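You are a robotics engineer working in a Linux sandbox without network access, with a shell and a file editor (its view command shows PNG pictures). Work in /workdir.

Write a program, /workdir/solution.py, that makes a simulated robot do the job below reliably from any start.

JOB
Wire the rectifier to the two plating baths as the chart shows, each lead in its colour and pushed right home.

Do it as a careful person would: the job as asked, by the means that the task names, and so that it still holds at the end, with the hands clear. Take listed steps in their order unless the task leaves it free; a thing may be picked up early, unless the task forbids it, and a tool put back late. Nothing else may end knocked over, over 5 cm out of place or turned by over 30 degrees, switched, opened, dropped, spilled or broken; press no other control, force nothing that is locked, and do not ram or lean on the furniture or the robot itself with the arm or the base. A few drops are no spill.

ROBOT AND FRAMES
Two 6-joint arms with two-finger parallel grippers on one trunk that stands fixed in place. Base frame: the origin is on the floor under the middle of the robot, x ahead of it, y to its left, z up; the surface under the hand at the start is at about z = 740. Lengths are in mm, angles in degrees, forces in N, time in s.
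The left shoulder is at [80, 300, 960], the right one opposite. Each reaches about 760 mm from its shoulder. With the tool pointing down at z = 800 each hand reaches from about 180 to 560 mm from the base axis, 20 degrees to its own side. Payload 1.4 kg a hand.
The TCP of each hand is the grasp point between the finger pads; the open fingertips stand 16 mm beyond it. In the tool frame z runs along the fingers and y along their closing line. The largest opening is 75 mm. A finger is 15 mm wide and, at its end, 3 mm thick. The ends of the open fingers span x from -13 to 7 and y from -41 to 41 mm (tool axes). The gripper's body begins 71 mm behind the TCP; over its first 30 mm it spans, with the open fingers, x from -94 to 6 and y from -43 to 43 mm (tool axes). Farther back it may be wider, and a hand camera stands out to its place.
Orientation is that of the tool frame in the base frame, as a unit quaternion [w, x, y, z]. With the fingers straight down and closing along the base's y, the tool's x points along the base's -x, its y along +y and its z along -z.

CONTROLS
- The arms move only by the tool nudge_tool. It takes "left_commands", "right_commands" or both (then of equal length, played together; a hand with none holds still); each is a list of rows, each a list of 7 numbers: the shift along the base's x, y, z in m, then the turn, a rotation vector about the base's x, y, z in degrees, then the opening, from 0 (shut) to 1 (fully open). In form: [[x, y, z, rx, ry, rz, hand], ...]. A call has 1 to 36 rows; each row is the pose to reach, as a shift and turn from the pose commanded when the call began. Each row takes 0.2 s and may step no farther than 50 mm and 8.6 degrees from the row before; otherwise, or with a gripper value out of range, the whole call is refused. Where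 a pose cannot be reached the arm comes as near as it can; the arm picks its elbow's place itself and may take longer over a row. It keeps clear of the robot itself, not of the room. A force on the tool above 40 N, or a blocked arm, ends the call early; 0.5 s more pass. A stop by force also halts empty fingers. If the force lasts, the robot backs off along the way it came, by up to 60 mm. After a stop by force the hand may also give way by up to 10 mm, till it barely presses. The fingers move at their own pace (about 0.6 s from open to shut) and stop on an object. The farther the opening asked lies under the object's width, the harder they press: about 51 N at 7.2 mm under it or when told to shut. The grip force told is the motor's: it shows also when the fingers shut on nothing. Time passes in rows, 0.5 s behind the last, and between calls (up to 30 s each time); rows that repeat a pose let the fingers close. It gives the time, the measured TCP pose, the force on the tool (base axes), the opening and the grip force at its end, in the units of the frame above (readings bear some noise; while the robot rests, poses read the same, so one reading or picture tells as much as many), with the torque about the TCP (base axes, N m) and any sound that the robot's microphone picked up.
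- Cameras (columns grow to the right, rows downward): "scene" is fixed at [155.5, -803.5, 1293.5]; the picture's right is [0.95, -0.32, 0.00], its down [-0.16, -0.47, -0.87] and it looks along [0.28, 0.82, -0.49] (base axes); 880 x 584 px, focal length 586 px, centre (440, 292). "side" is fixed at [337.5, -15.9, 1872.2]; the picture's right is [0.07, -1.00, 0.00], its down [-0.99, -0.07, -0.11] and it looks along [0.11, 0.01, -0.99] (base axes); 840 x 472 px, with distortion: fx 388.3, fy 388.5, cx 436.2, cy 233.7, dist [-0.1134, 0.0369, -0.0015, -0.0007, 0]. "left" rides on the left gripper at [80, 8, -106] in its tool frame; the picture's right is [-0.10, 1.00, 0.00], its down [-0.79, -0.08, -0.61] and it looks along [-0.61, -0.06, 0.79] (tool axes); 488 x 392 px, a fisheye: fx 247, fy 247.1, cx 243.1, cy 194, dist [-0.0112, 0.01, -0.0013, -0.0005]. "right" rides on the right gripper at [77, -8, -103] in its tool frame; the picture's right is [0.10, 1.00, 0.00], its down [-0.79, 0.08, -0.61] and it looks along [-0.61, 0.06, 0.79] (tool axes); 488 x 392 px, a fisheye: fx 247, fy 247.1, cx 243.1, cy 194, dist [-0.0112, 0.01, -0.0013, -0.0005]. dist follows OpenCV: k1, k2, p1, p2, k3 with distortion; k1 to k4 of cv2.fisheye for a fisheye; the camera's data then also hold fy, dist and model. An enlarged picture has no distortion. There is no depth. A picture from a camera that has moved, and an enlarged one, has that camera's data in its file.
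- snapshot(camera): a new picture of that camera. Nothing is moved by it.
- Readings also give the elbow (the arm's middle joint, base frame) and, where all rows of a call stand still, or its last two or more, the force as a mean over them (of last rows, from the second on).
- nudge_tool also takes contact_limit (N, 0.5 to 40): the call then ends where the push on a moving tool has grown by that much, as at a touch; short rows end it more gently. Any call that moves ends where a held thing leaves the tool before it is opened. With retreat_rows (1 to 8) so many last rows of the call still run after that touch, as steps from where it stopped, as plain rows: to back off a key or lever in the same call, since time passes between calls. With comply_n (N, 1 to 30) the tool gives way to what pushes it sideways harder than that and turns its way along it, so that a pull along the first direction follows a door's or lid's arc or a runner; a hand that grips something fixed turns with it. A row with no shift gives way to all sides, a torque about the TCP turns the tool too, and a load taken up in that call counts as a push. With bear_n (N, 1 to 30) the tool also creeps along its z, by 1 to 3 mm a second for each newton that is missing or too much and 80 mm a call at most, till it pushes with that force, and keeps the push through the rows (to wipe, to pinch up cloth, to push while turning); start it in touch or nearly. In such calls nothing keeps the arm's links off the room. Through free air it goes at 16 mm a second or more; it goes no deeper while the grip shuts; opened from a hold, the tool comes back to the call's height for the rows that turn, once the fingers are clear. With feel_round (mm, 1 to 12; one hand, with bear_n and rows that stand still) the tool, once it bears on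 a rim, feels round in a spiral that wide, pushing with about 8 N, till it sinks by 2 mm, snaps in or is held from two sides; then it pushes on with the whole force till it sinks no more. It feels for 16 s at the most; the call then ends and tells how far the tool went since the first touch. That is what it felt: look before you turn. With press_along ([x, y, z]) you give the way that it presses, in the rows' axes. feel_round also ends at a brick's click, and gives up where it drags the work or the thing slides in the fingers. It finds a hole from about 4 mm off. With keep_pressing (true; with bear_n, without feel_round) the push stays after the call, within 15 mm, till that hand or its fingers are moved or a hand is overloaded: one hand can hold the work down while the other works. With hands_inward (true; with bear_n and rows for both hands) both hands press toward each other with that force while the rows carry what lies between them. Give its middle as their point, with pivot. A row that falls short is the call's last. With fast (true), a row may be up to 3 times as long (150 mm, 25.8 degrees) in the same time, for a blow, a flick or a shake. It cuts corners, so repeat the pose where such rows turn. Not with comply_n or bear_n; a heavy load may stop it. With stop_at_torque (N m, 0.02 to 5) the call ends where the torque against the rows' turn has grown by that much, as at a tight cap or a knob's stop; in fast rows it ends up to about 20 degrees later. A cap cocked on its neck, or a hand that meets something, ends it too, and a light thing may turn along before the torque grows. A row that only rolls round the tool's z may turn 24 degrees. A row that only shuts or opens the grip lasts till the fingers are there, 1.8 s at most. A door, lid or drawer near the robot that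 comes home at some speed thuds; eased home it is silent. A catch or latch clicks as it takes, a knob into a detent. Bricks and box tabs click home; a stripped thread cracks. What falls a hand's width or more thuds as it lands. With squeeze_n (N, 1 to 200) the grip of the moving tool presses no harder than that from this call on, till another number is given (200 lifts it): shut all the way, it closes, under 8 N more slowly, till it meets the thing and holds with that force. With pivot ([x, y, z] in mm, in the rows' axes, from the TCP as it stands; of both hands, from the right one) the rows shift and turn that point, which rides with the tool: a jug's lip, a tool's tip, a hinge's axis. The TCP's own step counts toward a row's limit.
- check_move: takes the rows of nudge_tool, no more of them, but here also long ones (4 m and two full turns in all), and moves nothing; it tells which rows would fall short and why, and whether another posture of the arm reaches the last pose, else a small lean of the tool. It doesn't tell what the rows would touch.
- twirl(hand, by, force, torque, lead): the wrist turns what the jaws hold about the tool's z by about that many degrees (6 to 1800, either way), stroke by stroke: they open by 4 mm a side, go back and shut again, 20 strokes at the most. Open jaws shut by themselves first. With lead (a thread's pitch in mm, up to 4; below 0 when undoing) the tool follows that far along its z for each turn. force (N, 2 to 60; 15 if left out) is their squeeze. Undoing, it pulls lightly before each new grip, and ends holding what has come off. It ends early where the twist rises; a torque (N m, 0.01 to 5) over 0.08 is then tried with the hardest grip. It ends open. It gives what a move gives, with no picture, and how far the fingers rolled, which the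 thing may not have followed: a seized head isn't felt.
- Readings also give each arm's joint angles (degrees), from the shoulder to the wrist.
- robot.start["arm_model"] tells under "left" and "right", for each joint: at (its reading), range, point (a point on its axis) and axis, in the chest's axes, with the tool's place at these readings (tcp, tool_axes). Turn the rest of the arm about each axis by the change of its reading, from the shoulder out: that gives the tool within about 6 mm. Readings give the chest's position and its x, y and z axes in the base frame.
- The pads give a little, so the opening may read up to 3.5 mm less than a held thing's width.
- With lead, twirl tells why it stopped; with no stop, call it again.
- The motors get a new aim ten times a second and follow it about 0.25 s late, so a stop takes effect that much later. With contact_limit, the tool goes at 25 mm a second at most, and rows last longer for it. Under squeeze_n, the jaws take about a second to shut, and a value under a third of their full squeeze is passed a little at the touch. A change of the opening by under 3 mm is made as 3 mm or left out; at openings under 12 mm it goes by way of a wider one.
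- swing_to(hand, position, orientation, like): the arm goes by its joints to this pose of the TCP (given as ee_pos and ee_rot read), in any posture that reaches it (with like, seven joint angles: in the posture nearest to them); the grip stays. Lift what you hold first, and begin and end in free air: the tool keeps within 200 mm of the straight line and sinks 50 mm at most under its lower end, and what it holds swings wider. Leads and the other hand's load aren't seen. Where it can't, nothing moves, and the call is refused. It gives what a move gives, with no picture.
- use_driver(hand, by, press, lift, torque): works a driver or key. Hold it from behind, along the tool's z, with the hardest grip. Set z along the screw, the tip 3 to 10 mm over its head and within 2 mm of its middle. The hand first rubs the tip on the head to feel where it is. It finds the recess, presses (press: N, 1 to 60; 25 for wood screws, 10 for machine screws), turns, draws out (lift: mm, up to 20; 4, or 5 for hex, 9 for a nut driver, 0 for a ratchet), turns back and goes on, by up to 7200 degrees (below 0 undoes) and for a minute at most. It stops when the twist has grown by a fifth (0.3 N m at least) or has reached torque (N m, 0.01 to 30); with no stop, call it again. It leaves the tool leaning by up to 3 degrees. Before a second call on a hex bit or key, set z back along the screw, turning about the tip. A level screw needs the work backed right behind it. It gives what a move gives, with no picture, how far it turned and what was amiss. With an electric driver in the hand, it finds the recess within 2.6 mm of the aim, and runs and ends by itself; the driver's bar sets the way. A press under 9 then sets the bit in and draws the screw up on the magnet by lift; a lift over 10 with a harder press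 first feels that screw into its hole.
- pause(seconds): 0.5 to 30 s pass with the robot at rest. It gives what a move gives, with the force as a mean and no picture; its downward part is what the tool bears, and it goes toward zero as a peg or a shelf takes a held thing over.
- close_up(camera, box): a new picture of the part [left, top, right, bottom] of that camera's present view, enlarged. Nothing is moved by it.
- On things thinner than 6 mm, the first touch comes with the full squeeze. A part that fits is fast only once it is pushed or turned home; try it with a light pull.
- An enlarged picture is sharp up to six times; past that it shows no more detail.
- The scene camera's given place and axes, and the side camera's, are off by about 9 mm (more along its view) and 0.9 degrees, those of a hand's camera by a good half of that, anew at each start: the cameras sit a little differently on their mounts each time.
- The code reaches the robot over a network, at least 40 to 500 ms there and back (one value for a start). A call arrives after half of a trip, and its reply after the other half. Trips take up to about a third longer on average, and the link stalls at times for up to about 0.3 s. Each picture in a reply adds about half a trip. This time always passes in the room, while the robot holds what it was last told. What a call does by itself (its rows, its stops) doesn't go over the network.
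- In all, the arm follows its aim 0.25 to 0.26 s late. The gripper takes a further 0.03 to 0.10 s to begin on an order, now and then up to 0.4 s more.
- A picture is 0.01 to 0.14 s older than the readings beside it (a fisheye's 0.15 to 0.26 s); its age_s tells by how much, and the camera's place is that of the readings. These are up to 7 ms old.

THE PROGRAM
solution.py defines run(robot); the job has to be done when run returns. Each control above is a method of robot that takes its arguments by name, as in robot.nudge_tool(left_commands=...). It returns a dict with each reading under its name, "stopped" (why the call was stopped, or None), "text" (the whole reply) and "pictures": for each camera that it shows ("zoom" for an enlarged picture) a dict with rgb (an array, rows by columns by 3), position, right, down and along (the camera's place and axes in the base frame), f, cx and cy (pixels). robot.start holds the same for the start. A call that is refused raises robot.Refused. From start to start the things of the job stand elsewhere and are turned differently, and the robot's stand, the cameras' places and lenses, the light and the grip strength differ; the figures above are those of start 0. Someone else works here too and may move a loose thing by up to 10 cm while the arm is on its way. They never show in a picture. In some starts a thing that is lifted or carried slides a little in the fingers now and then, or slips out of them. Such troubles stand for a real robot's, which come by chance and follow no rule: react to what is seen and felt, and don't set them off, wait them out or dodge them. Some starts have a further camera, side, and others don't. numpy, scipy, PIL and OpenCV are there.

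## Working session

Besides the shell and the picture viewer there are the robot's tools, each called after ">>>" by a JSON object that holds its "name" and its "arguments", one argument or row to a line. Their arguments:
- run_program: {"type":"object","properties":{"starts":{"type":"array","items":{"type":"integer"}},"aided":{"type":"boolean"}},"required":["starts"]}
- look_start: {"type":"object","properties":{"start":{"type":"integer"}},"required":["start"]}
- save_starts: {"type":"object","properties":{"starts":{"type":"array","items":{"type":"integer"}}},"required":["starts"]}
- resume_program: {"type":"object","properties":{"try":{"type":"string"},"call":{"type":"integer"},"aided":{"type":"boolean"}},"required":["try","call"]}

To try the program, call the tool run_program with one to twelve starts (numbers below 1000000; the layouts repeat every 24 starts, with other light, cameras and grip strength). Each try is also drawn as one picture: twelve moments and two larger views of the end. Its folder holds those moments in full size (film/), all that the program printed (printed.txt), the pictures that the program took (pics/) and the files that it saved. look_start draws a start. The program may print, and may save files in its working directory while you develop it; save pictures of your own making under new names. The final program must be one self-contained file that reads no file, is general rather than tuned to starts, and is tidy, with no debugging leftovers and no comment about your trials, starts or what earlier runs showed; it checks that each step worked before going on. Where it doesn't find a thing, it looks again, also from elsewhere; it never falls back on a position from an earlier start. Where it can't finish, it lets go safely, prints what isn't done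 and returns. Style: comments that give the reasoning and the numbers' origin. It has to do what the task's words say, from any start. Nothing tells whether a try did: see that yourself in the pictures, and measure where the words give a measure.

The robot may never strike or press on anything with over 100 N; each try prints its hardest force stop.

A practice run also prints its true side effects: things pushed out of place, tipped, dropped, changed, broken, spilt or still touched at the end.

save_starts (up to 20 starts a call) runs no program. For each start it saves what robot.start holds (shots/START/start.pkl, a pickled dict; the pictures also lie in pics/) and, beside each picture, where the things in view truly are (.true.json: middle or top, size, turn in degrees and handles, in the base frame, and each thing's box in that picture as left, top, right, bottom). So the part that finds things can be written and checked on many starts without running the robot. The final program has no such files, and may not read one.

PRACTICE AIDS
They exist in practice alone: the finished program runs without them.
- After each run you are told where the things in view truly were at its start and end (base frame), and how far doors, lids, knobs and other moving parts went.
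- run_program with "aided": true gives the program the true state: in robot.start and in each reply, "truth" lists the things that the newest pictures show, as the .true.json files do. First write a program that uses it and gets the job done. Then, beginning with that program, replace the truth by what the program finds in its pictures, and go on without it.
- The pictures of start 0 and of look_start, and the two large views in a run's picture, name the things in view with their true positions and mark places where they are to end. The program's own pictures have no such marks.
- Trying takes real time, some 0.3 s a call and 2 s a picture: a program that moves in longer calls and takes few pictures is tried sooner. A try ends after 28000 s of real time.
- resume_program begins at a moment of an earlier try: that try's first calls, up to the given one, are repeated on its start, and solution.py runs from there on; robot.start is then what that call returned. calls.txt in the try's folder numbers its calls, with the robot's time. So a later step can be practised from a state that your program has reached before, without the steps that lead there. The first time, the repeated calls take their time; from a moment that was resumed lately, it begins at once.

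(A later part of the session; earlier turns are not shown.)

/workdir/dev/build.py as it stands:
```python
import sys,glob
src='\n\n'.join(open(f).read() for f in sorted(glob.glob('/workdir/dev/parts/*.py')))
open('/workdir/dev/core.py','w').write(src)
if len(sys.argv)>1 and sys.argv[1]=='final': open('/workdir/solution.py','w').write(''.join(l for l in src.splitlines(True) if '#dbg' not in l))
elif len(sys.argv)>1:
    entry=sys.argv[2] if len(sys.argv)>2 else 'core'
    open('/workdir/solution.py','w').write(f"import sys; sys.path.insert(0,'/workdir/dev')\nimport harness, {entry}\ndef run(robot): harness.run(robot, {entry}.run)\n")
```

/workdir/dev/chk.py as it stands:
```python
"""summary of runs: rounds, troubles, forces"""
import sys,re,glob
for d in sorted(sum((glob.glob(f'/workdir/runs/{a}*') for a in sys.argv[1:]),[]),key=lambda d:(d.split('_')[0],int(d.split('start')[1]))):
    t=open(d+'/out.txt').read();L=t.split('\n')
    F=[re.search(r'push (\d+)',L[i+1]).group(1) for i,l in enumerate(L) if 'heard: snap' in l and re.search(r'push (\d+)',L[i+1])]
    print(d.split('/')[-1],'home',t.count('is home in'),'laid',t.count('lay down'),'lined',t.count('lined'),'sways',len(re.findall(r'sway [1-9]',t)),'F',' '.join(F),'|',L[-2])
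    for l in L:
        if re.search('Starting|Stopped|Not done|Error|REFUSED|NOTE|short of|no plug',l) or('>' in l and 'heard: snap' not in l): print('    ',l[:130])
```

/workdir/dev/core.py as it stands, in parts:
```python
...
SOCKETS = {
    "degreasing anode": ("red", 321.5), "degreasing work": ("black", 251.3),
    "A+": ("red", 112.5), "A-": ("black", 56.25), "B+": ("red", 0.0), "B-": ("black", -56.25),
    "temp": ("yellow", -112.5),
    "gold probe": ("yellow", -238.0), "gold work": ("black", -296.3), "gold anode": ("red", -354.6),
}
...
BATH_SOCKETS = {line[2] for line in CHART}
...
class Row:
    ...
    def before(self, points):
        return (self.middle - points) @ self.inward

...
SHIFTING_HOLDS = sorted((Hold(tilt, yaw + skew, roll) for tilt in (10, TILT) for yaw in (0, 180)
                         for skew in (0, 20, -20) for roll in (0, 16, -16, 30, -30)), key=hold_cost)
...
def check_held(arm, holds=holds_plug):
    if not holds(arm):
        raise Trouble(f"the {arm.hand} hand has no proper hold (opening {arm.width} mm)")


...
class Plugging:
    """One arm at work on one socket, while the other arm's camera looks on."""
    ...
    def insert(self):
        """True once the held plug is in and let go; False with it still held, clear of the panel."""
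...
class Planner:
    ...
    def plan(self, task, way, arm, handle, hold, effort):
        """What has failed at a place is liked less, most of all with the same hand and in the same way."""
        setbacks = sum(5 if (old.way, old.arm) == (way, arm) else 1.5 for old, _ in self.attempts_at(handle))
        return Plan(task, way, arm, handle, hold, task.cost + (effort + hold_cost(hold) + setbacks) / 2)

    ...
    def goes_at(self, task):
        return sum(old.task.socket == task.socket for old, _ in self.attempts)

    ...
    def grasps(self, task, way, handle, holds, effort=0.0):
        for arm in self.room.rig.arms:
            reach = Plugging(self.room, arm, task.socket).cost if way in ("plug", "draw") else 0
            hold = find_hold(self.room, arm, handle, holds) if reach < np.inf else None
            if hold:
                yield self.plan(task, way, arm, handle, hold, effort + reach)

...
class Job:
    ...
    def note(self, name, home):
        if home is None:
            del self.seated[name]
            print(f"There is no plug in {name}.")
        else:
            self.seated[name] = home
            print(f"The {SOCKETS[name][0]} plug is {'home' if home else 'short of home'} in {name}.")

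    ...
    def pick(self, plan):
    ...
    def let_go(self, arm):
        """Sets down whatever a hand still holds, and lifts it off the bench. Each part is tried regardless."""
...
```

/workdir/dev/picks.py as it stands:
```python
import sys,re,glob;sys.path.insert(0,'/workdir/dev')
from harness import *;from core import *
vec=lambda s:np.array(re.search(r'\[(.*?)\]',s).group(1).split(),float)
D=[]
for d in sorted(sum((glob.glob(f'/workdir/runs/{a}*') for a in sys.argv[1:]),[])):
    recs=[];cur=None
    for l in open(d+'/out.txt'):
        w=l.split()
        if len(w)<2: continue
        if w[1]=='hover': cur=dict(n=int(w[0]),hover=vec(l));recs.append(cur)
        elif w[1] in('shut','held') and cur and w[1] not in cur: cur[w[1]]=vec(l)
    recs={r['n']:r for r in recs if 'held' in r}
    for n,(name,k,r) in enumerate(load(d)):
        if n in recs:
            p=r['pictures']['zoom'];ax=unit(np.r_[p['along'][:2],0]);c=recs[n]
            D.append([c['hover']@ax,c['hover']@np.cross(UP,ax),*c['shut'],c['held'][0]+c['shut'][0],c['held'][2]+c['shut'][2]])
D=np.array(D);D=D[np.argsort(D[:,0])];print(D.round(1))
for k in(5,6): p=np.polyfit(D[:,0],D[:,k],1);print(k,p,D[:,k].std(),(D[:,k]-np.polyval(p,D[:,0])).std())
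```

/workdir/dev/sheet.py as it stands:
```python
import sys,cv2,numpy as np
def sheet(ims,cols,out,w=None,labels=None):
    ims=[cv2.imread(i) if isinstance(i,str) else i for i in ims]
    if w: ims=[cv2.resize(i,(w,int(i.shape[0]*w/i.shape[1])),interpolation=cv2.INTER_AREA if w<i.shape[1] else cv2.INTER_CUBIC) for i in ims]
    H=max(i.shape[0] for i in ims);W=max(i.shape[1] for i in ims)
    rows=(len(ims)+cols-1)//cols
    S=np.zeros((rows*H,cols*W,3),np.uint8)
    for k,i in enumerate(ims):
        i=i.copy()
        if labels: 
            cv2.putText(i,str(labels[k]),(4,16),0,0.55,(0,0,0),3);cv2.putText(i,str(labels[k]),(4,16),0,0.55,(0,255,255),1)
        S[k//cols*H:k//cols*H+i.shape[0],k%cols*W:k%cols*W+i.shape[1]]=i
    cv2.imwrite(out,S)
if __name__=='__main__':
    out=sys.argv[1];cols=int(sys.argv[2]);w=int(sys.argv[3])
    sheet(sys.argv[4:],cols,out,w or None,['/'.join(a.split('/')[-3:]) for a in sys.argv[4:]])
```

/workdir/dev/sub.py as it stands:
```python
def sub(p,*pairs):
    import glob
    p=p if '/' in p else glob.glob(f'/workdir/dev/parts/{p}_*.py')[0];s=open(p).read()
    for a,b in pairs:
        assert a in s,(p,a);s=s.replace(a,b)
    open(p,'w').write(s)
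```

View /workdir/v/a.png

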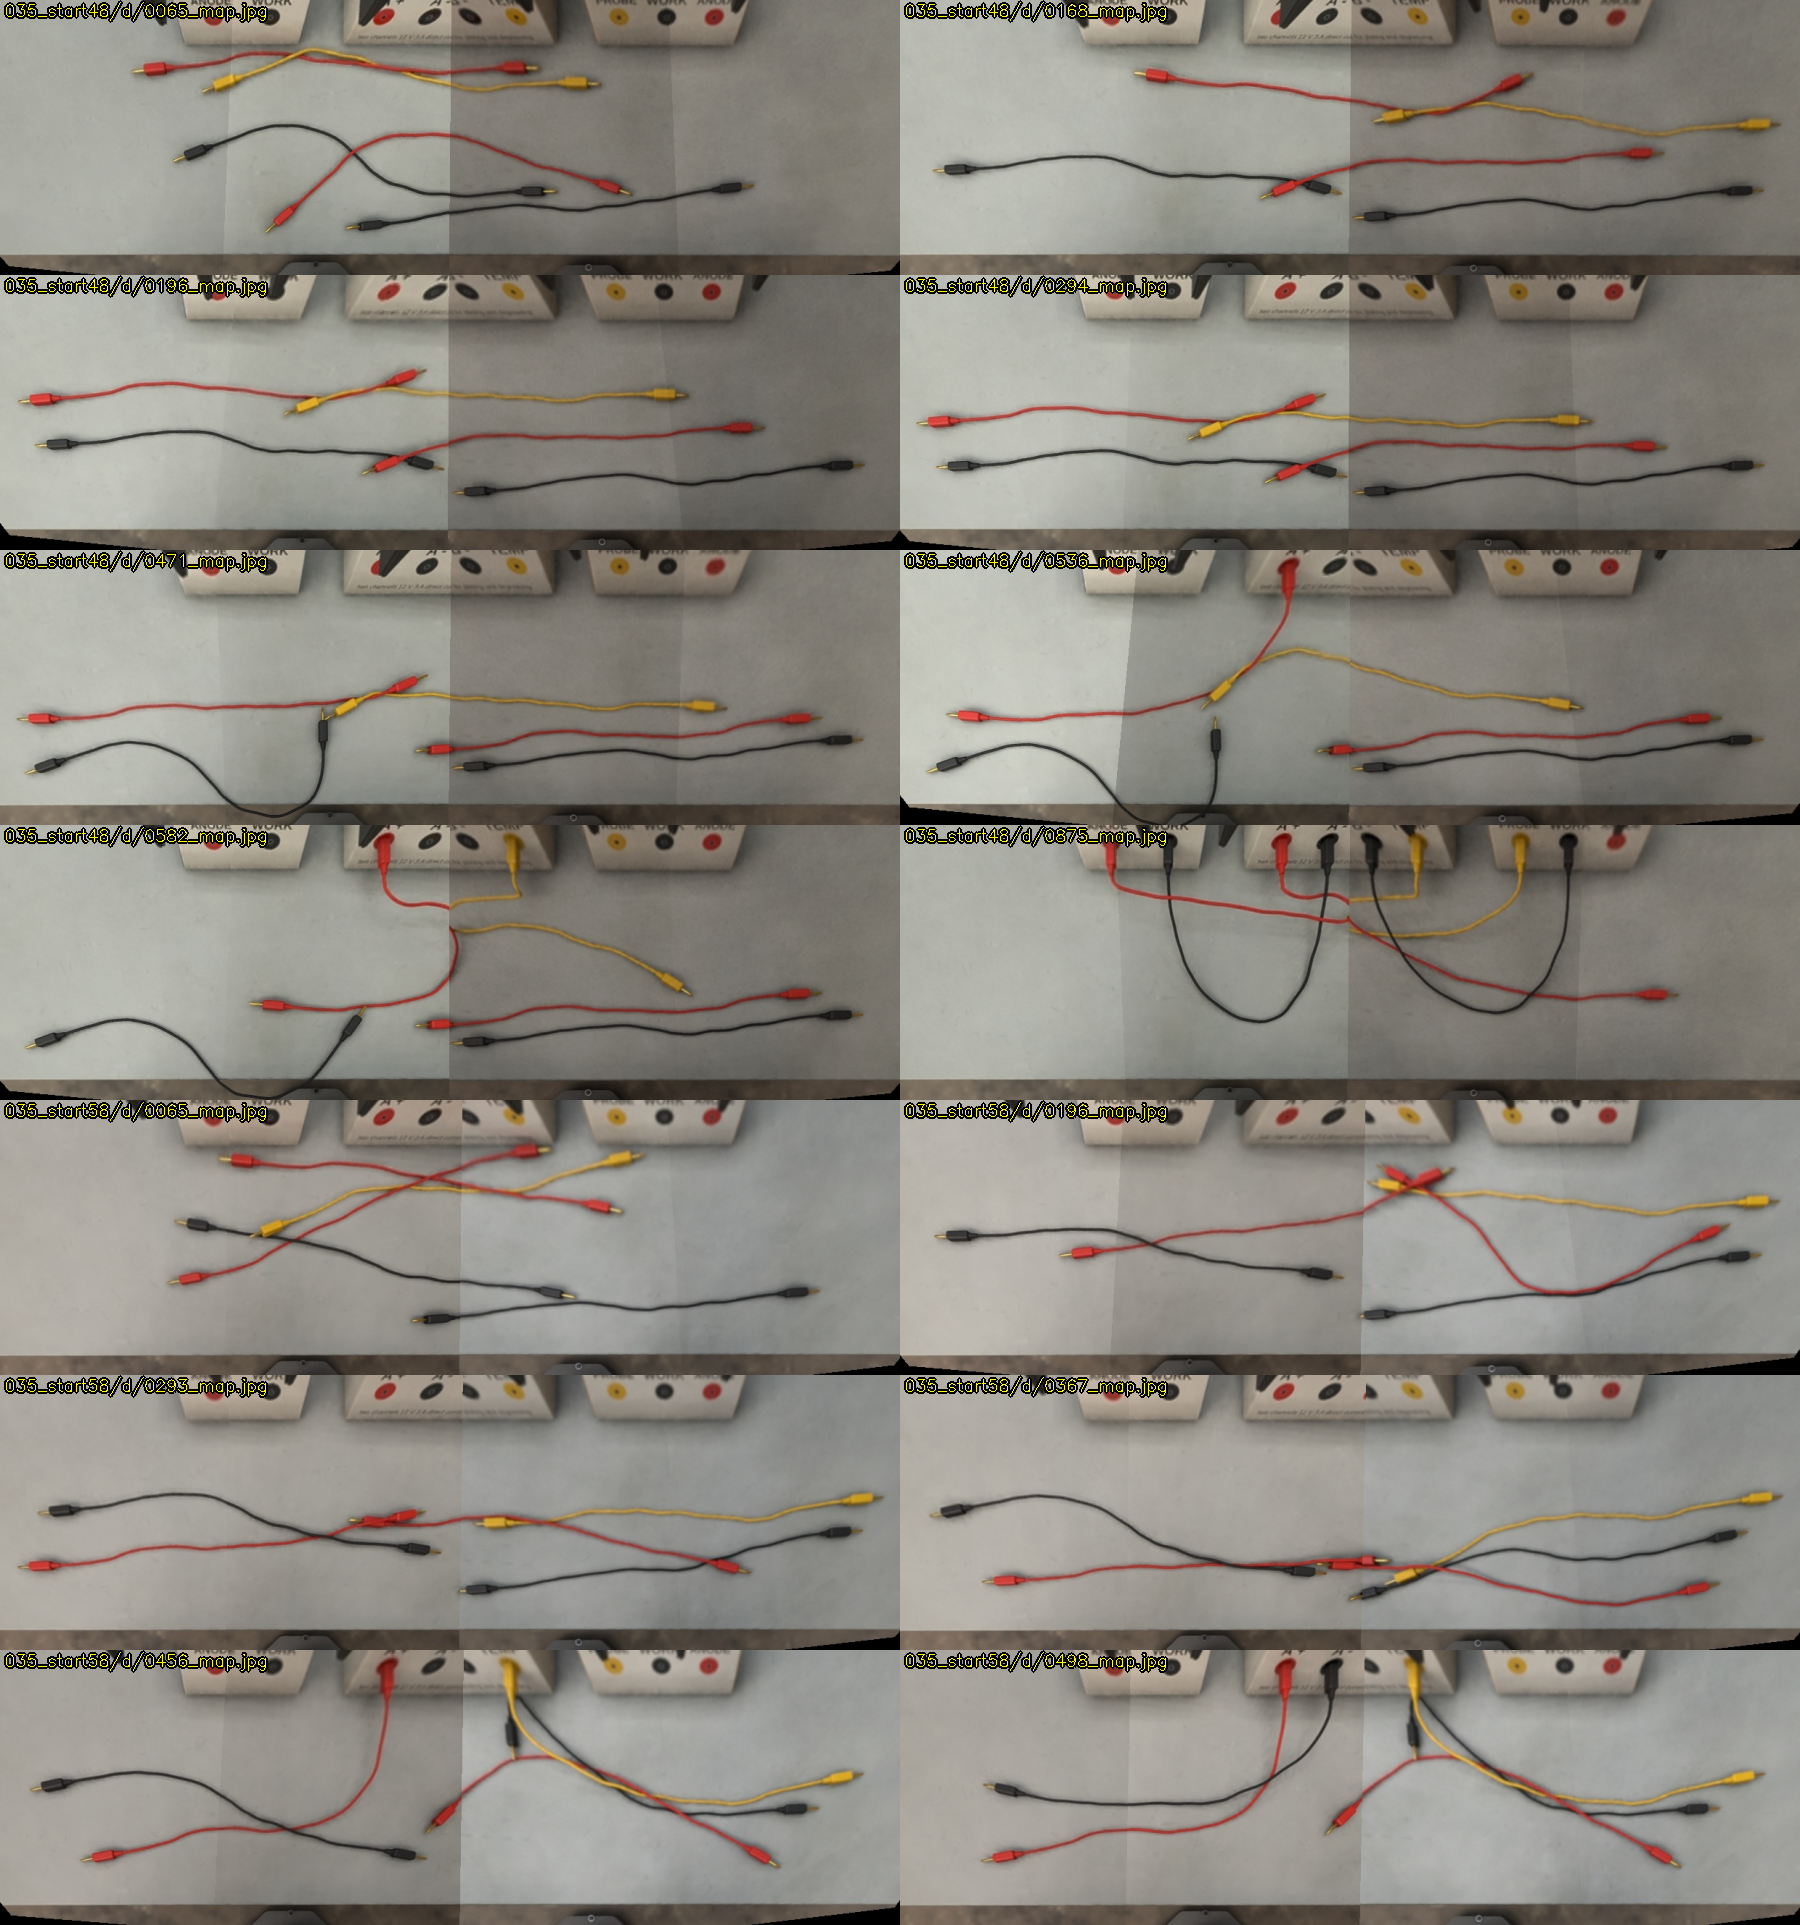

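```bash
cd /workdir/dev; grep -A3 '^ 413' ../runs/035_start58/out.txt | tail -4 | cut -c1-100; cp -r parts keep/parts_035; python3 - <<'E'
from sub import sub
sub('h',
('''# "draw" takes the whole lead along to one side, "shift" takes the plug by its body, "tug" by its cord.
# The handle is the plug, or a stand-in for it on the cord.''',
'''# "draw" takes the whole lead along to one side, "shift" takes the plug by its body, "tug" by its cord.
# "anchor" just holds it down. The handle is the plug, or a stand-in for it on the cord.'''),
('''        self.bench = None

''','''        self.bench, self.open_tasks = None, []

'''),
('''        tasks = [task._replace(cost=task.cost + self.lateness(task, tasks)) for task in tasks]
        plans = [plan for task in tasks for plan in self.plans(task)]
''','''        self.open_tasks = [task._replace(cost=task.cost + self.lateness(task, tasks)) for task in tasks]
        plans = [plan for task in self.open_tasks for plan in self.plans(task)]
'''),
('''        return sum(old.task.socket == task.socket for old, _ in self.attempts)''',
'''        return sum(old.task.socket == task.socket and old.way != "anchor" for old, _ in self.attempts)'''),
('''        """Whether this is the bath's end of a loose lead that still reaches into the other bath's side.

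        Leads that cross drag each other back by their plugs, so it may take a few goes to part them.
        """''','''        """Whether this is the bath's end of a loose lead that still reaches into the other bath's side."""'''),
('''    def lateness(self''','''    def anchor_for(self, plan):
        """How the other hand is to hold down the lead that a drawn one may be hooked into; None if there is none.

        Leads that cross catch on each other's plugs, and are so light that one drags the other along.
        Their plugs then lie nearly in line, up to 150 mm apart if the cords are twisted.
        """
        def apart(task):
            gap = task.mate.middle - plan.task.mate.middle
            return abs(gap @ self.row.inward) + abs(gap @ self.row.left) / 5

        rivals = [task for task in self.open_tasks if task.plug and task.socket in BATH_SOCKETS
                  and SOCKETS[task.socket][1] * plan.arm.side < 0 and self.goes_at(task) and apart(task) < 80]
        return next((anchor for task in sorted(rivals, key=apart)
                     for anchor in self.grasps(task, "anchor", task.plug, SHIFTING_HOLDS)), None)

    def lateness(self'''),
('''if way in ("plug", "draw") else 0''','''if way not in ("shift", "tug") else 0'''),
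('''        lane = 90 + 0.55 * row.before(task.plug.middle)
''','''        lane = row.before(task.plug.middle)
        lane = max(lane, 100) if self.goes_at(task) > 1 else 90 + 0.55 * lane
'''),
('''        hold = self.pick(plan)
        plugging = Plugging(self.room, plan.arm, plan.task.socket)
''','''        anchor = plan.way == "draw" and self.planner.anchor_for(plan)
        if anchor:
            with contextlib.suppress(Trouble):      # the draw is worth trying even without it
                self.take(anchor)
        handle, hold = self.take(plan)
        self.lift(plan, handle, hold)
        plugging = Plugging(self.room, plan.arm, plan.task.socket)
'''),
('''        if plugging.name in self.seated:
            self.note(''','''        if anchor:
            self.let_go(other)
        if plugging.name in self.seated:
            self.note('''),
('''    def pick(self, plan):
        arm, handle, hold = plan.arm, plan.handle, plan.hold
        holds = holds_cord if plan.way == "tug" else holds_plug
''','''    def take(self, plan):
        """Shuts the fingers on a plan's handle. Gives the handle as seen from close by, and the hold."""
        arm, handle, hold = plan.arm, plan.handle, plan.hold
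'''),
('''        # Drawing the plug back as it rises slips it out from under any cord that lies across it. Even
        # with a poor hold that is worth doing, as the plug then lies differently for the next try.
''','''        return handle, hold

    def lift(self, plan, handle, hold):
        """Draws the plug back as it rises, which slips it out from under any cord that lies across it.

        Even with a poor hold that much is worth doing, as the plug then lies differently for the next try.
        """
        arm, holds = plan.arm, holds_cord if plan.way == "tug" else holds_plug
'''),
('''        check_held(arm, holds)
        return hold
''','''        check_held(arm, holds)
'''))
E
cd ..; python3 dev/build.py dev; python3 -c "
import sys;sys.path.insert(0,'dev');import core"; grep -n 'pick' dev/*.py | grep -v '^dev/core\|picks.py' | head; sed -n 150,357p dev/parts/b_arm.py
```

```text
 413    plan plug [314.  11.] A- left (42.0, 0, 0) -0.4
 418    hover [-4.5 10.   0. ] 1.5 0.83
 421    down [-0.1   0.39  1.31] (42.0, 0, 0) 0.0
 422    shut [0.16 0.13 0.96] 11.0
dev/ba0.py:23:    log=pickle.load(open(run+'/log.pkl','rb'))
dev/ba0.py:108:    pickle.dump((log[0],S,T,X),open(run+'/ba.pkl','wb'))
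dev/cache.py:14:    pickle.dump((row.numbers,[a.errors for a in rig.arms],V,T),open(f'D/{i}/ov.pkl','wb'))
dev/cal0.py:26:    st,S,T,X,found=pickle.load(open(f'runs/004_start{s}/ba2.pkl','rb'));cal={}
dev/cal0.py:40:    pickle.dump((cal,[f[1] for f in found]),open(f'dev/cal{s}.pkl','wb'))
dev/ends.py:1:import pickle,cv2,numpy as np
dev/ends.py:5:    P=pickle.load(open(f'shots/{s}/start.pkl','rb'))['pictures']
dev/ev2.py:5:    row,E,V,T=pickle.load(open(f'D/{i}/ov.pkl','rb'));row=Row(*row);V=[v for v in V if v.fisheye is None]
dev/ev3.py:5:    row,E,V,T=pickle.load(open(f'D/{i}/ov.pkl','rb'));rig=Rig(Replay(f'D/{i}'))
dev/ev4.py:5:    row,E,V,T=pickle.load(open(f'D/{i}/ov.pkl','rb'));rig=Rig(Replay(f'D/{i}'))
        self.adrift = True              # whether these are only a guess
        self.opening = self.width = 75.0
        self.torque = np.zeros(3)

    # ---- where it is
    def read(self, reply):
        """Takes in a reply. The joints are told to 0.1 degree (1 mm), so the TCP's reading refines them."""
        q = np.radians(reply[self.hand + "_joint angles"])[Chain.JOINTS]
        w, x, y, z = reply[self.hand + "_ee_rot"]
        tcp, tool = self.chain.forward(q)[:2]
        miss = np.r_[reply[self.hand + "_ee_pos"] - tcp,
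                     turn_vector(Rotation.from_quat([x, y, z, w]).as_matrix() @ tool.T)]
        weight = 1 / np.r_[[0.06] * 3, [6e-4] * 3]
        q = q + np.linalg.lstsq(np.vstack([self.chain.jacobian(q) * weight[:, None], np.eye(6) / 5e-4]),
                                np.r_[miss * weight, np.zeros(6)], rcond=None)[0]
        self.posture = self._moved(self.posture, q)
        self.width, self.torque = reply[self.hand + "_grip_width"], np.array(reply[self.hand + "_wrist_torque"])

    def _moved(self, posture, q):
        return Posture(q, np.clip(posture.play + (q[0] - posture.q[0]) / self.PLAY, -1, 1))

    def pose(self, posture=None):
        """The true TCP and tool axes, now or at another posture."""
        q, play = self.posture if posture is None else posture
        e = self.errors * self.SPREAD
        tcp, tool, points, axes = self.chain.forward(q)
        lever = (tcp + tool @ (self.chain.wrist + [0, 0, 70]) - points) / 1000
        load = lever[:, 0] * axes[:, 1] - lever[:, 1] * axes[:, 0]
        q = q + e[:6] + (self.USUAL_SAG + e[6:12]) * load
        q[0] -= play * self.PLAY
        tcp, tool = self.chain.forward(q)[:2]
        lean, base = turn(e[15:18]), self.chain.points[0]
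        return lean @ (tcp - base) + base + e[12:15], lean @ tool

    def camera_mount(self):
        e = self.errors * self.SPREAD
        return self.mount[0] + e[18:21], turn(e[21:24]) @ self.mount[1]

    def camera(self, posture=None):
        (tcp, tool), (place, axes) = self.pose(posture), self.camera_mount()
        return tcp + tool @ place, tool @ axes

    def joints_for(self, tcp, tool):
        """The readings at which the tool truly has this pose, with the play at its middle."""
        q = self.chain.inverse(tcp, tool)
        for _ in range(4):
            got, got_tool = self.pose(Posture(q, 0.0))
            step = np.linalg.lstsq(self.chain.jacobian(q), np.r_[tcp - got, turn_vector(tool @ got_tool.T)],
                                   rcond=None)[0]
            q = q + step * min(1.0, 0.2 / (np.abs(step).max() + 1e-9))
        return np.clip(q, *self.chain.range.T)

    def reaches(self, tcp, tool):
        if self.chain.margin(tcp, tool) < -10:
            return False
        q = self.joints_for(tcp, tool)
        return np.abs(q - self.chain.range.T).min() > np.radians(3) and distance(self.pose((q, 0))[0], tcp) < 1

    def parking(self):
        """A pose high up on the arm's own side, clear of the work and of the other arm."""
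        return np.array([270.0, 430.0 * self.side, 1020.0]), attitude(0, 10)

    # ---- looking
    def sees(self, view, points):
        """Which points lie on the open side of the line through the fingertips in this arm's view."""
        place, axes = self.camera_mount()
        normal = unit(np.cross(*(self.FINGERTIPS - place))) @ axes
        return unit(points - view.place) @ view.axes @ normal * np.sign(normal[1]) < -0.01

    def snapshot(self):
        picture = self.rig.call("snapshot", camera=self.hand)["pictures"][self.hand]
        return View(picture, *self.camera())

    def enlarge(self, box):
        picture = self.rig.call("close_up", camera=self.hand, box=[int(round(v)) for v in box])
        return View(picture["pictures"]["zoom"], *self.camera())

    def look_at(self, point, radius):
        """An enlarged picture of what lies within radius of a point."""
        wide = View(self.lens, *self.camera())
        size = np.array(wide.rgb.shape[1::-1])
        half = np.clip(wide.focal[0] * radius / distance(point, wide.place), 20, 150)
        middle = np.clip(wide.project(point), half, size - half)
        return self.enlarge([*(middle - half), *(middle + half)])

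    # ---- moving
    def swing(self, tcp, tool):
        """A move to an absolute pose, after which the commanded pose is known for certain."""
        q = self.joints_for(tcp, tool)
        tcp, tool = self.chain.forward(q)[:2]
        x, y, z, w = Rotation.from_matrix(tool).as_quat().tolist()
        self.rig.call("swing_to", hand=self.hand, position=tcp.tolist(), orientation=[w, x, y, z],
                      like=np.insert(np.degrees(q), 2, 0).tolist())
        self.command, self.adrift = q, False

    def send(self, commands, opening=None):
        """Plays joint commands as rows, which count from the pose last commanded."""
        self.opening = self.opening if opening is None else opening
        for first in range(0, len(commands), 36):
            start, start_tool = self.chain.forward(self.command)[:2]
            rows = []
            for q in commands[first:first + 36]:
                tcp, tool = self.chain.forward(q)[:2]
                rows.append(np.r_[(tcp - start) / 1000, np.degrees(turn_vector(tool @ start_tool.T)),
                                  self.opening / 75].tolist())
            reply = self.rig.call("nudge_tool", **{self.hand + "_commands": rows})
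            self.command = q
            if reply["stopped"] or "out of reach" in reply["text"]:
                # A stop sets the commands of both arms to where the arms were at that moment.
                for arm in self.rig.arms if reply["stopped"] else [self]:
                    arm.command, arm.adrift = arm.posture.q, True
                raise Trouble(f"the {self.hand} hand's move ended early ({reply['stopped'] or 'out of reach'})")

    def _rows_between(self, a, b, pace):
        """Joint steps from a to b, none longer than pace mm or pace / 5 degrees at the tool."""
        poses = [self.chain.forward(a + (b - a) * s)[:2] for s in np.linspace(0, 1, 5)]
        longest = max(max(distance(p0, p1), 5 * np.degrees(np.linalg.norm(turn_vector(r1 @ r0.T))))
                      for (p0, r0), (p1, r1) in zip(poses, poses[1:]))
        count = max(1, int(np.ceil(4 * longest / pace)))
        return [a + (b - a) * (i + 1) / count for i in range(count)]

    def follow(self, path, opening=None):
        """Goes through joint angles, commanding each joint ahead by what its friction and play take."""
        posture, commands = self.posture, [self.command]
        lag = np.clip(self.command - posture.q, -0.025, 0.025)
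        for q in path:
            swing = q[0] - posture.q[0] + posture.play * self.PLAY
            q = q + np.eye(6)[0] * self.PLAY * (np.sign(swing) if abs(swing) > 4e-4 else posture.play)
            step = q - posture.q
            lag = lag + ramp(np.abs(step), 0, np.radians(0.1)) * (np.sign(step) * self.FRICTION + self.DROOP - lag)
            commands += self._rows_between(commands[-1], q + lag, 41)
            posture = self._moved(posture, q)
            if abs(q[0] - path[-1][0]) > 3 * self.PLAY:
                self.posture = posture      # the next reading is reached from this side
        self.send(commands[1:], opening)

    def line(self, start, end, pace=30.0):
        """Joint angles along the straight way between two poses, pace mm apart."""
        swing = turn_vector(end[1] @ start[1].T)
        count = int(np.ceil(max(1, distance(start[0], end[0]) / pace, np.degrees(np.linalg.norm(swing)) / 6)))
        return [self.joints_for(start[0] + (end[0] - start[0]) * s, turn(swing * s) @ start[1])
                for s in np.arange(1, count + 1) / count]

    def arc(self, start, end, pace=33.0):
        """Joint angles from pose to pose with each joint turning evenly."""
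        return self._rows_between(self.joints_for(*start), self.joints_for(*end), pace)

    def travel(self, tcp, tool, opening=None):
        self.follow(self.arc(self.pose(), (tcp, tool)), opening)

    def glide(self, tcp, tool, pace=15.0, opening=None):
        self.follow(self.line(self.pose(), (tcp, tool), pace), opening)

    def settle(self, tcp, tool, along, tolerance):
        """Goes to a pose and, as the joints stick and slip, corrects what it misses across a direction."""
        for _ in range(5):
            self.glide(tcp, tool, 8)
            if np.linalg.norm(np.cross(tcp - self.pose()[0], along)) < tolerance:
                break

    def grip(self, opening):
        """Opens or shuts in place; the rows outlast the fingers' delay and their 0.6 s of travel."""
        self.send([self.command] * 4, opening)

    def press(self, steps):
        """Goes through steps of (tcp, tool, force), pushing with that force at that pose.

        The wrist is eight times softer than the shoulder, so a command that is merely shifted ahead
        bends the wrist and drags the tip downward. Each joint is instead given the lag at which it
        bears its own share of the force.
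        """
        last, drag, commands = self.posture.q, 0.0, [self.command]
        for tcp, tool, force in steps:
            q = self.joints_for(tcp, tool)
            q[0] += self.posture.play * self.PLAY
            drag = drag + ramp(np.abs(q - last), 0, np.radians(0.15)) * (np.sign(q - last) * self.FRICTION - drag)
            share = force @ self.chain.jacobian(q)[:3] / self.STIFFNESS
            commands += self._rows_between(commands[-1], q + drag + self.DROOP + share, 25)
            last = q
        self.send(commands[1:])


class Rig:
    """The robot's two arms, kept up to date from every reply."""

    def __init__(self, robot):
        self.robot = robot
        self.arms = [Arm(self, "left"), Arm(self, "right")]
        self.snapped = self.popped = False      # whether a plug was heard to go home, or to come out

    def call(self, control, **arguments):
        try:
            reply = getattr(self.robot, control)(**arguments)
        except self.robot.Refused as refusal:
            raise Trouble(f"{control} was refused ({refusal})") from refusal
        self.snapped |= "snap" in str(reply.get("heard"))
        self.popped |= "pop" in str(reply.get("heard"))
        if "left_ee_pos" in reply:
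            for arm in self.arms:
                arm.read(reply)
        return reply

    def other(self, arm):
        return self.arms[arm is self.arms[0]]

    def rest(self):
        """A picture is up to 0.26 s older than its readings, so the arms come to rest before one."""
        self.call("pause", seconds=0.5)
```

>>> {"name": "run_program", "arguments": {
  "starts": [72,82,73,54,55,56],
  "aided": true
}}

```text
start 72: the program ran to its end; ended at 1157 s after 714 calls; force stops 0; side effects: none; picture: runs/036_start72/film.png
truly, at the start (base frame, mm): red lead middle [512.0, 156.0, 743.0]; red plug middle [503.0, 406.0, 746.0], turned 156.0 degrees; red plug middle [505.0, -95.0, 746.0], turned -1.0 degrees; black lead middle [378.0, 120.0, 742.0]; black plug middle [388.0, 352.0, 746.0], turned 152.0 degrees; black plug middle [336.0, -119.0, 746.0], turned 95.0 degrees; yellow lead middle [501.0, 70.0, 743.0]; yellow plug middle [483.0, 312.0, 746.0], turned -31.0 degrees; yellow plug middle [484.0, -179.0, 746.0], turned 113.0 degrees; black lead middle [316.0, -136.0, 742.0]; black plug middle [289.0, 114.0, 746.0], turned 88.0 degrees; black plug middle [342.0, -387.0, 746.0], turned 78.0 degrees; red lead middle [383.0, 16.0, 743.0]; red plug middle [299.0, 231.0, 746.0], turned 28.0 degrees; red plug middle [342.0, -223.0, 746.0], turned 71.0 degrees
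truly, at the end (base frame, mm): red lead middle [403.0, 208.0, 760.0]; red plug middle [529.0, 320.0, 785.0], turned -111.0 degrees; red plug middle [529.0, 112.0, 785.0], turned 131.0 degrees; black lead middle [402.0, 144.0, 761.0]; black plug middle [529.0, 250.0, 785.0], turned -48.0 degrees; black plug middle [529.0, 56.0, 785.0], turned 131.0 degrees; yellow lead middle [398.0, -185.0, 761.0]; yellow plug middle [529.0, -112.0, 785.0], turned -35.0 degrees; yellow plug middle [529.0, -237.0, 785.0], turned 118.0 degrees; black lead middle [407.0, -184.0, 760.0]; black plug middle [529.0, -56.0, 785.0], turned 50.0 degrees; black plug middle [529.0, -295.0, 785.0], turned -162.0 degrees; red lead middle [436.0, -179.0, 759.0]; red plug middle [529.0, 0.0, 785.0], turned 28.0 degrees; red plug middle [529.0, -353.0, 785.0], turned -51.0 degrees

start 82: the program ran to its end; ended at 1720 s after 975 calls; force stops 0; side effects: none; picture: runs/036_start82/film.png
truly, at the start (base frame, mm): red lead middle [447.0, 75.0, 743.0]; red plug middle [354.0, 308.0, 746.0], turned 98.0 degrees; red plug middle [527.0, -163.0, 746.0], turned 10.0 degrees; black lead middle [378.0, 52.0, 743.0]; black plug middle [429.0, 298.0, 746.0], turned 87.0 degrees; black plug middle [333.0, -196.0, 746.0], turned 39.0 degrees; yellow lead middle [477.0, -43.0, 742.0]; yellow plug middle [420.0, 198.0, 749.0], turned -175.0 degrees; yellow plug middle [517.0, -290.0, 746.0], turned 26.0 degrees; black lead middle [317.0, -277.0, 742.0]; black plug middle [299.0, -25.0, 746.0], turned 85.0 degrees; black plug middle [334.0, -528.0, 746.0], turned 77.0 degrees; red lead middle [492.0, -12.0, 743.0]; red plug middle [516.0, 238.0, 746.0], turned 113.0 degrees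; red plug middle [451.0, -261.0, 746.0], turned 6.0 degrees
truly, at the end (base frame, mm): red lead middle [403.0, 159.0, 760.0]; red plug middle [529.0, 270.0, 785.0], turned -132.0 degrees; red plug middle [529.0, 62.0, 785.0], turned 141.0 degrees; black lead middle [402.0, 95.0, 761.0]; black plug middle [529.0, 200.0, 785.0], turned 139.0 degrees; black plug middle [529.0, 6.0, 785.0], turned -122.0 degrees; yellow lead middle [399.0, -239.0, 759.0]; yellow plug middle [529.0, -162.0, 785.0], turned 83.0 degrees; yellow plug middle [529.0, -287.0, 785.0], turned 107.0 degrees; black lead middle [415.0, -253.0, 758.0]; black plug middle [529.0, -106.0, 785.0], turned 30.0 degrees; black plug middle [529.0, -345.0, 785.0], turned 108.0 degrees; red lead middle [453.0, -211.0, 762.0]; red plug middle [529.0, -50.0, 785.0], turned 90.0 degrees; red plug middle [529.0, -403.0, 785.0], turned 94.0 degrees

start 73: the program ran to its end; ended at 1201 s after 673 calls; force stops 0; side effects: none; picture: runs/036_start73/film.png
truly, at the start (base frame, mm): red lead middle [383.0, 166.0, 743.0]; red plug middle [325.0, 411.0, 746.0], turned -9.0 degrees; red plug middle [440.0, -79.0, 746.0], turned 84.0 degrees; black lead middle [334.0, 161.0, 742.0]; black plug middle [379.0, 409.0, 746.0], turned 89.0 degrees; black plug middle [294.0, -87.0, 746.0], turned 72.0 degrees; yellow lead middle [455.0, -87.0, 742.0]; yellow plug middle [461.0, 165.0, 746.0], turned 77.0 degrees; yellow plug middle [448.0, -339.0, 746.0], turned 92.0 degrees; black lead middle [302.0, -131.0, 743.0]; black plug middle [299.0, 120.0, 746.0], turned -89.0 degrees; black plug middle [294.0, -383.0, 746.0], turned 42.0 degrees; red lead middle [341.0, 10.0, 743.0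]; red plug middle [326.0, 262.0, 746.0], turned -83.0 degrees; red plug middle [351.0, -242.0, 746.0], turned 74.0 degrees
truly, at the end (base frame, mm): red lead middle [353.0, 257.0, 761.0]; red plug middle [479.0, 370.0, 785.0], turned -87.0 degrees; red plug middle [479.0, 162.0, 785.0], turned -172.0 degrees; black lead middle [352.0, 195.0, 760.0]; black plug middle [479.0, 300.0, 785.0], turned -43.0 degrees; black plug middle [479.0, 106.0, 785.0], turned -172.0 degrees; yellow lead middle [359.0, -158.0, 759.0]; yellow plug middle [479.0, -62.0, 785.0], turned -54.0 degrees; yellow plug middle [479.0, -187.0, 785.0], turned 153.0 degrees; black lead middle [357.0, -131.0, 760.0]; black plug middle [479.0, -6.0, 785.0], turned -23.0 degrees; black plug middle [479.0, -245.0, 785.0], turned 148.0 degrees; red lead middle [382.0, -129.0, 770.0]; red plug middle [479.0, 50.0, 785.0], turned -5.0 degrees; red plug middle [479.0, -303.0, 785.0], turned -172.0 degrees

start 54: the program ran to its end; ended at 1286 s after 690 calls; force stops 0; side effects: none; picture: runs/036_start54/film.png
truly, at the start (base frame, mm): red lead middle [371.0, 51.0, 742.0]; red plug middle [339.0, 301.0, 746.0], turned 96.0 degrees; red plug middle [402.0, -199.0, 746.0], turned 79.0 degrees; black lead middle [297.0, 67.0, 742.0]; black plug middle [297.0, 319.0, 746.0], turned 84.0 degrees; black plug middle [285.0, -185.0, 746.0], turned 80.0 degrees; yellow lead middle [419.0, -49.0, 742.0]; yellow plug middle [377.0, 200.0, 746.0], turned 88.0 degrees; yellow plug middle [460.0, -297.0, 746.0], turned 102.0 degrees; black lead middle [342.0, -180.0, 742.0]; black plug middle [353.0, 72.0, 746.0], turned 79.0 degrees; black plug middle [330.0, -432.0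, 746.0], turned 69.0 degrees; red lead middle [320.0, -30.0, 742.0]; red plug middle [341.0, 221.0, 746.0], turned 86.0 degrees; red plug middle [298.0, -281.0, 746.0], turned 68.0 degrees
truly, at the end (base frame, mm): red lead middle [353.0, 207.0, 760.0]; red plug middle [479.0, 320.0, 785.0], turned -158.0 degrees; red plug middle [479.0, 112.0, 785.0], turned 169.0 degrees; black lead middle [352.0, 143.0, 761.0]; black plug middle [479.0, 250.0, 785.0], turned -94.0 degrees; black plug middle [479.0, 56.0, 785.0], turned 115.0 degrees; yellow lead middle [351.0, -192.0, 760.0]; yellow plug middle [479.0, -112.0, 785.0], turned 11.0 degrees; yellow plug middle [479.0, -237.0, 785.0], turned 107.0 degrees; black lead middle [357.0, -183.0, 759.0]; black plug middle [479.0, -56.0, 785.0], turned 6.0 degrees; black plug middle [479.0, -295.0, 785.0], turned 124.0 degrees; red lead middle [382.0, -179.0, 770.0]; red plug middle [479.0, 0.0, 785.0], turned -71.0 degrees; red plug middle [479.0, -353.0, 785.0], turned 120.0 degrees

start 55: the program ran to its end; ended at 1328 s after 664 calls; force stops 0; side effects: none; picture: runs/036_start55/film.png
truly, at the start (base frame, mm): red lead middle [409.0, 10.0, 742.0]; red plug middle [450.0, 258.0, 746.0], turned 108.0 degrees; red plug middle [382.0, -240.0, 746.0], turned 77.0 degrees; black lead middle [465.0, 24.0, 743.0]; black plug middle [392.0, 264.0, 746.0], turned -40.0 degrees; black plug middle [521.0, -222.0, 746.0], turned 71.0 degrees; yellow lead middle [430.0, -198.0, 742.0]; yellow plug middle [442.0, 55.0, 746.0], turned 76.0 degrees; yellow plug middle [431.0, -450.0, 746.0], turned 97.0 degrees; black lead middle [277.0, -128.0, 742.0]; black plug middle [280.0, 123.0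, 746.0], turned 83.0 degrees; black plug middle [273.0, -380.0, 746.0], turned 71.0 degrees; red lead middle [340.0, -166.0, 742.0]; red plug middle [359.0, 85.0, 746.0], turned 94.0 degrees; red plug middle [321.0, -418.0, 746.0], turned 64.0 degrees
truly, at the end (base frame, mm): red lead middle [403.0, 159.0, 761.0]; red plug middle [529.0, 270.0, 785.0], turned 178.0 degrees; red plug middle [529.0, 62.0, 785.0], turned -177.0 degrees; black lead middle [402.0, 96.0, 760.0]; black plug middle [529.0, 200.0, 785.0], turned -53.0 degrees; black plug middle [529.0, 6.0, 785.0], turned 122.0 degrees; yellow lead middle [432.0, -271.0, 761.0]; yellow plug middle [529.0, -162.0, 785.0], turned -52.0 degrees; yellow plug middle [529.0, -287.0, 785.0], turned 151.0 degrees; black lead middle [407.0, -233.0, 760.0]; black plug middle [529.0, -106.0, 785.0], turned -16.0 degrees; black plug middle [529.0, -345.0, 785.0], turned -155.0 degrees; red lead middle [436.0, -234.0, 760.0]; red plug middle [529.0, -50.0, 785.0], turned 4.0 degrees; red plug middle [529.0, -403.0, 785.0], turned -78.0 degrees

start 56: the program ran to its end; ended at 1363 s after 691 calls; force stops 0; side effects: none; picture: runs/036_start56/film.png
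truly, at the start (base frame, mm): red lead middle [399.0, 142.0, 742.0]; red plug middle [422.0, 393.0, 746.0], turned -160.0 degrees; red plug middle [377.0, -109.0, 746.0], turned -97.0 degrees; black lead middle [292.0, 63.0, 742.0]; black plug middle [286.0, 315.0, 746.0], turned 85.0 degrees; black plug middle [297.0, -189.0, 746.0], turned 73.0 degrees; yellow lead middle [365.0, 62.0, 742.0]; yellow plug middle [324.0, 311.0, 746.0], turned 93.0 degrees; yellow plug middle [404.0, -187.0, 746.0], turned 100.0 degrees; black lead middle [266.0, -29.0, 742.0]; black plug middle [244.0, 222.0, 746.0], turned 89.0 degrees; black plug middle [287.0, -280.0, 746.0], turned 77.0 degrees; red lead middle [323.0, -53.0, 742.0]; red plug middle [311.0, 199.0, 746.0], turned 101.0 degrees; red plug middle [336.0, -305.0, 746.0], turned 71.0 degrees
truly, at the end (base frame, mm): red lead middle [353.0, 257.0, 760.0]; red plug middle [479.0, 370.0, 785.0], turned -172.0 degrees; red plug middle [479.0, 162.0, 785.0], turned 114.0 degrees; black lead middle [352.0, 194.0, 761.0]; black plug middle [479.0, 300.0, 785.0], turned -68.0 degrees; black plug middle [479.0, 106.0, 785.0], turned -167.0 degrees; yellow lead middle [353.0, -147.0, 760.0]; yellow plug middle [479.0, -62.0, 785.0], turned -27.0 degrees; yellow plug middle [479.0, -187.0, 785.0], turned 134.0 degrees; black lead middle [356.0, -132.0, 765.0]; black plug middle [479.0, -6.0, 785.0], turned 40.0 degrees; black plug middle [479.0, -245.0, 785.0], turned -72.0 degrees; red lead middle [386.0, -129.0, 759.0]; red plug middle [479.0, 50.0, 785.0], turned 20.0 degrees; red plug middle [479.0, -303.0, 785.0], turned 79.0 degrees
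```

```bash
cd /workdir; python3 dev/chk.py 036; for s in 72 82 73; do echo $s; dev/o 036 $s | grep -v 'loose\|plan plug' | cut -c1-80; done
```

```text
036_start54 home 20 laid 5 lined 10 sways 4 F 21 14 21 14 16 16 21 16 19 16 |  690 wall 1714 cpu 207
036_start55 home 20 laid 5 lined 10 sways 2 F 11 16 11 19 14 16 14 14 21 16 |  664 wall 1778 cpu 187
036_start56 home 20 laid 5 lined 10 sways 2 F 19 14 14 14 14 14 16 14 16 14 |  691 wall 1766 cpu 197
036_start72 home 20 laid 6 lined 10 sways 2 F 16 14 14 16 14 16 19 16 11 16 |  714 wall 1654 cpu 214
036_start73 home 20 laid 6 lined 10 sways 3 F 14 14 11 16 11 19 19 14 11 14 |  673 wall 1675 cpu 212
036_start82 home 20 laid 6 lined 10 sways 3 F 21 11 14 16 11 19 19 14 16 14 |  975 wall 2551 cpu 433
      413 Starting this step over: the right hand has no proper hold (opening 0.0 mm).
      437 Starting this step over: the right hand has no proper hold (opening 0.0 mm).
      456 Starting this step over: the right hand has no proper hold (opening 0.0 mm).
      471 Starting this step over: there is no room to take the red plug.
      486 Starting this step over: there is no room to take the red plug.
      503 Starting this step over: the right hand has no proper hold (opening 0.0 mm).
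      522 Starting this step over: the lead is caught on something.
      537 Starting this step over: there is no room to take the red plug.
      552 Starting this step over: there is no room to take the red plug.
      567 Starting this step over: there is no room to take the red plug.
      585 Starting this step over: the right hand has no proper hold (opening 0.0 mm).
      600 Starting this step over: there is no room to take the red plug.
      620    > stopped in row 6 (right hand): the held thing left the tool; the commanded pose is now the measured one
      620 Starting this step over: the right hand's move ended early (stopped in row 6 (right hand): the held thing left the tool; the 
      663 Starting this step over: the right hand has no proper hold (opening 15.3 mm).
      682 Starting this step over: the right hand has no proper hold (opening 15.3 mm).
72
  65    plan draw [ 345. -386.] gold work right (10, 0, 0) -76.7
  89    plan draw [ 346. -219.] gold anode right (10, 180, 0) -76.6
 116    plan draw [392. 348.] degreasing work left (10, 0, 0) -74.8
 153    plan draw [ 488. -174.] gold probe right (10, 0, 0) -71.0
 182    plan draw [494. 238.] degreasing anode left (10, 0, -16) -70.2
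 213    plan draw [ 438. -297.] gold probe right (10, 0, 0) -61.0
 714 All five leads are plugged in.
 714 wall 1654 cpu 214
82
  65    plan draw [ 324. -531.] gold work right (10, 0, 0) -77.0
  92    plan draw [355. 301.] degreasing anode left (10, 0, 0) -76.2
 118    plan draw [429. 288.] degreasing work left (10, 0, 0) -73.2
 153    plan draw [ 447. -258.] gold anode right (10, 0, 0) -72.2
 188    plan draw [ 511. -293.] gold probe right (42.0, 0, 16) -69.2
 413 Starting this step over: the right hand has no proper hold (opening 0.0 mm)
 437 Starting this step over: the right hand has no proper hold (opening 0.0 mm)
 447    plan tug [ 482. -222.] B+ right (42.0, 0, 0) 9.8
 456 Starting this step over: the right hand has no proper hold (opening 0.0 mm)
 471 Starting this step over: there is no room to take the red plug.
 481    plan shift [ 496. -174.] B+ right (10, 20, -16) 9.0
 486 Starting this step over: there is no room to take the red plug.
 495    plan tug [ 470. -233.] B+ right (42.0, 0, 0) 12.0
 503 Starting this step over: the right hand has no proper hold (opening 0.0 mm)
 513    plan tug [ 361. -270.] B+ right (10, 0, 0) 9.8
 521    lag 15.2
 522 Starting this step over: the lead is caught on something.
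 537 Starting this step over: there is no room to take the red plug.
 547    plan shift [ 495. -171.] B+ right (42.0, -20, -30) 13.5
 552 Starting this step over: there is no room to take the red plug.
 567 Starting this step over: there is no room to take the red plug.
 577    plan tug [ 486. -231.] B+ right (42.0, 0, 0) 14.2
 585 Starting this step over: the right hand has no proper hold (opening 0.0 mm)
 595    plan shift [ 495. -172.] B+ right (42.0, -20, -30) 16.8
 600 Starting this step over: there is no room to take the red plug.
 610    plan tug [ 396. -241.] B+ right (10, 0, 0) 11.5
 619    lag 19.7
 632    plan tug [ 366. -270.] B+ right (10, 0, 0) 11.8
 663 Starting this step over: the right hand has no proper hold (opening 15.3 mm
 682 Starting this step over: the right hand has no proper hold (opening 15.3 mm
 975 All five leads are plugged in.
 975 wall 2551 cpu 433
73
  65    plan draw [ 294. -383.] gold work right (10, 0, 0) -76.8
  88    plan draw [328. 407.] degreasing anode left (10, 0, 0) -75.5
 113    plan draw [ 352. -240.] gold anode right (10, 0, 0) -74.5
 138    plan draw [380. 404.] degreasing work left (10, 0, 0) -73.4
 171    plan draw [ 451. -336.] gold probe right (10, 0, 16) -70.0
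 198    plan draw [ 327. -347.] gold anode right (10, 0, 0) -63.5
 218    lag 9.2
 673 All five leads are plugged in.
 673 wall 1675 cpu 212
```

```bash
cd /workdir; dev/s 036 82 188 440 110 | grep -v 'push\|pairs\|snap\|sway\|touch\|lined\| in  \|loose' | awk '/ plan /{if(p)next;p=1} !/ plan /{p=0} 1'; m=($(ls runs/036_start82/d/*_map.jpg)); python3 dev/sheet.py /workdir/v/a.png 2 900 ${m[3]} ${m[4]} ${m[5]} ${m[6]} ${m[7]} ${m[8]} ${m[9]} ${m[10]} ${m[22]} ${m[23]}
```

```text
 188    plan draw [ 511. -293.] gold probe right (42.0, 0, 16) -69.2
 193    hover [-3.   2.5  0. ] 0.0 0.89
 197    down [-1.49  1.69  2.14] (10, 0, 0) 0.0
 198    shut [-1.54  2.15  2.12] 11.1
 202    hover [-0.5 -4.5  0. ] 1.5 0.84
 206    down [-0.3   0.13 -1.19] (42.0, 0, 16) 0.0
 207    shut [ 0.69 -1.78 -2.8 ] 11.1
 209    lay down [ 443.26 -617.6   746.  ] -90.84949855857055
 228    plan plug [ 430. -130.] temp right (42.0, 0, 0) -6.8
 233    hover [-1.   4.5  0. ] 1.5 0.8
 239    down [-0.05 -0.25 -0.39] (42.0, 0, 0) 0.0
 240    shut [ 1.36 -0.43  0.  ] 11.4
 250    held [ 2.29 -0.   -0.88] 43.0 0.76 disc [0.01 0.4  0.2 ] 0.91 room 12.8
 270    out temp [0.4]
 270 The yellow plug is home in temp.
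 277    plan plug [405.   9.] A+ left (42.0, 0, 0) -6.3
 282    hover [-1.5 -2.   0. ] 0.0 0.89
 284    down [-0.39  0.16  0.14] (42.0, 0, 0) 0.0
 285    shut [-0.19 -0.25  0.23] 11.1
 295    held [ 0.2  0.  -0.2] 42.0 0.9 disc [0.05 3.6  0.4 ] 0.85 room 9.1
 309    out A+ [0.4]
 309 The red plug is home in A+.
 316    plan plug [358. -14.] A- left (42.0, 0, 0) -1.0
 321    hover [-0.5 -2.5  0. ] 0.0 0.87
 324    down [ 0.27 -0.43  0.75] (42.0, 0, 0) 0.0
 325    shut [ 0.29 -2.51  0.72] 11.1
 336    held [-1.3  0.  -0. ] 42.0 0.94 disc [0.07 4.6  0.  ] 0.89 room 7.6
 353    out A- [-0.9]
 353 The black plug is home in A-.
 360    plan plug [ 299. -105.] B- right (42.0, 0, 0) -0.4
 365    hover [-0.5  9.5  0. ] 0.0 0.64
 367    down [-0.5   0.83 -0.33] (42.0, 0, 0) 0.0
 368    shut [-0.13 -0.14  0.09] 11.1
 380    held [-1.01 -0.    0.02] 43.0 0.93 disc [0.  0.  0.2] 0.91 room 9.3
 393    out B- [-0.1]
 393 The black plug is home in B-.
 400    plan plug [ 515. -209.] B+ right (42.0, 0, -8) 1.7
 405    hover [-0.5  1.   0. ] 1.5 0.83
 411    down [ 3.25  3.43 14.79] (42.0, 0, -8) 0.0
 412    shut [ 3.46 -7.08  8.75] 0.0
 413 Starting this step over: the right hand has no proper hold (opening 0.0 mm).
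 423    plan plug [ 503. -196.] B+ right (42.0, 0, 0) 4.3
 428    hover [-2.5  3.5  0. ] -1.5 0.84
 435    down [ 4.75 -3.54 18.84] (42.0, 0, 0) 0.0
 436    shut [  5.6  -14.37  18.48] 0.0
 437 Starting this step over: the right hand has no proper hold (opening 0.0 mm).
```

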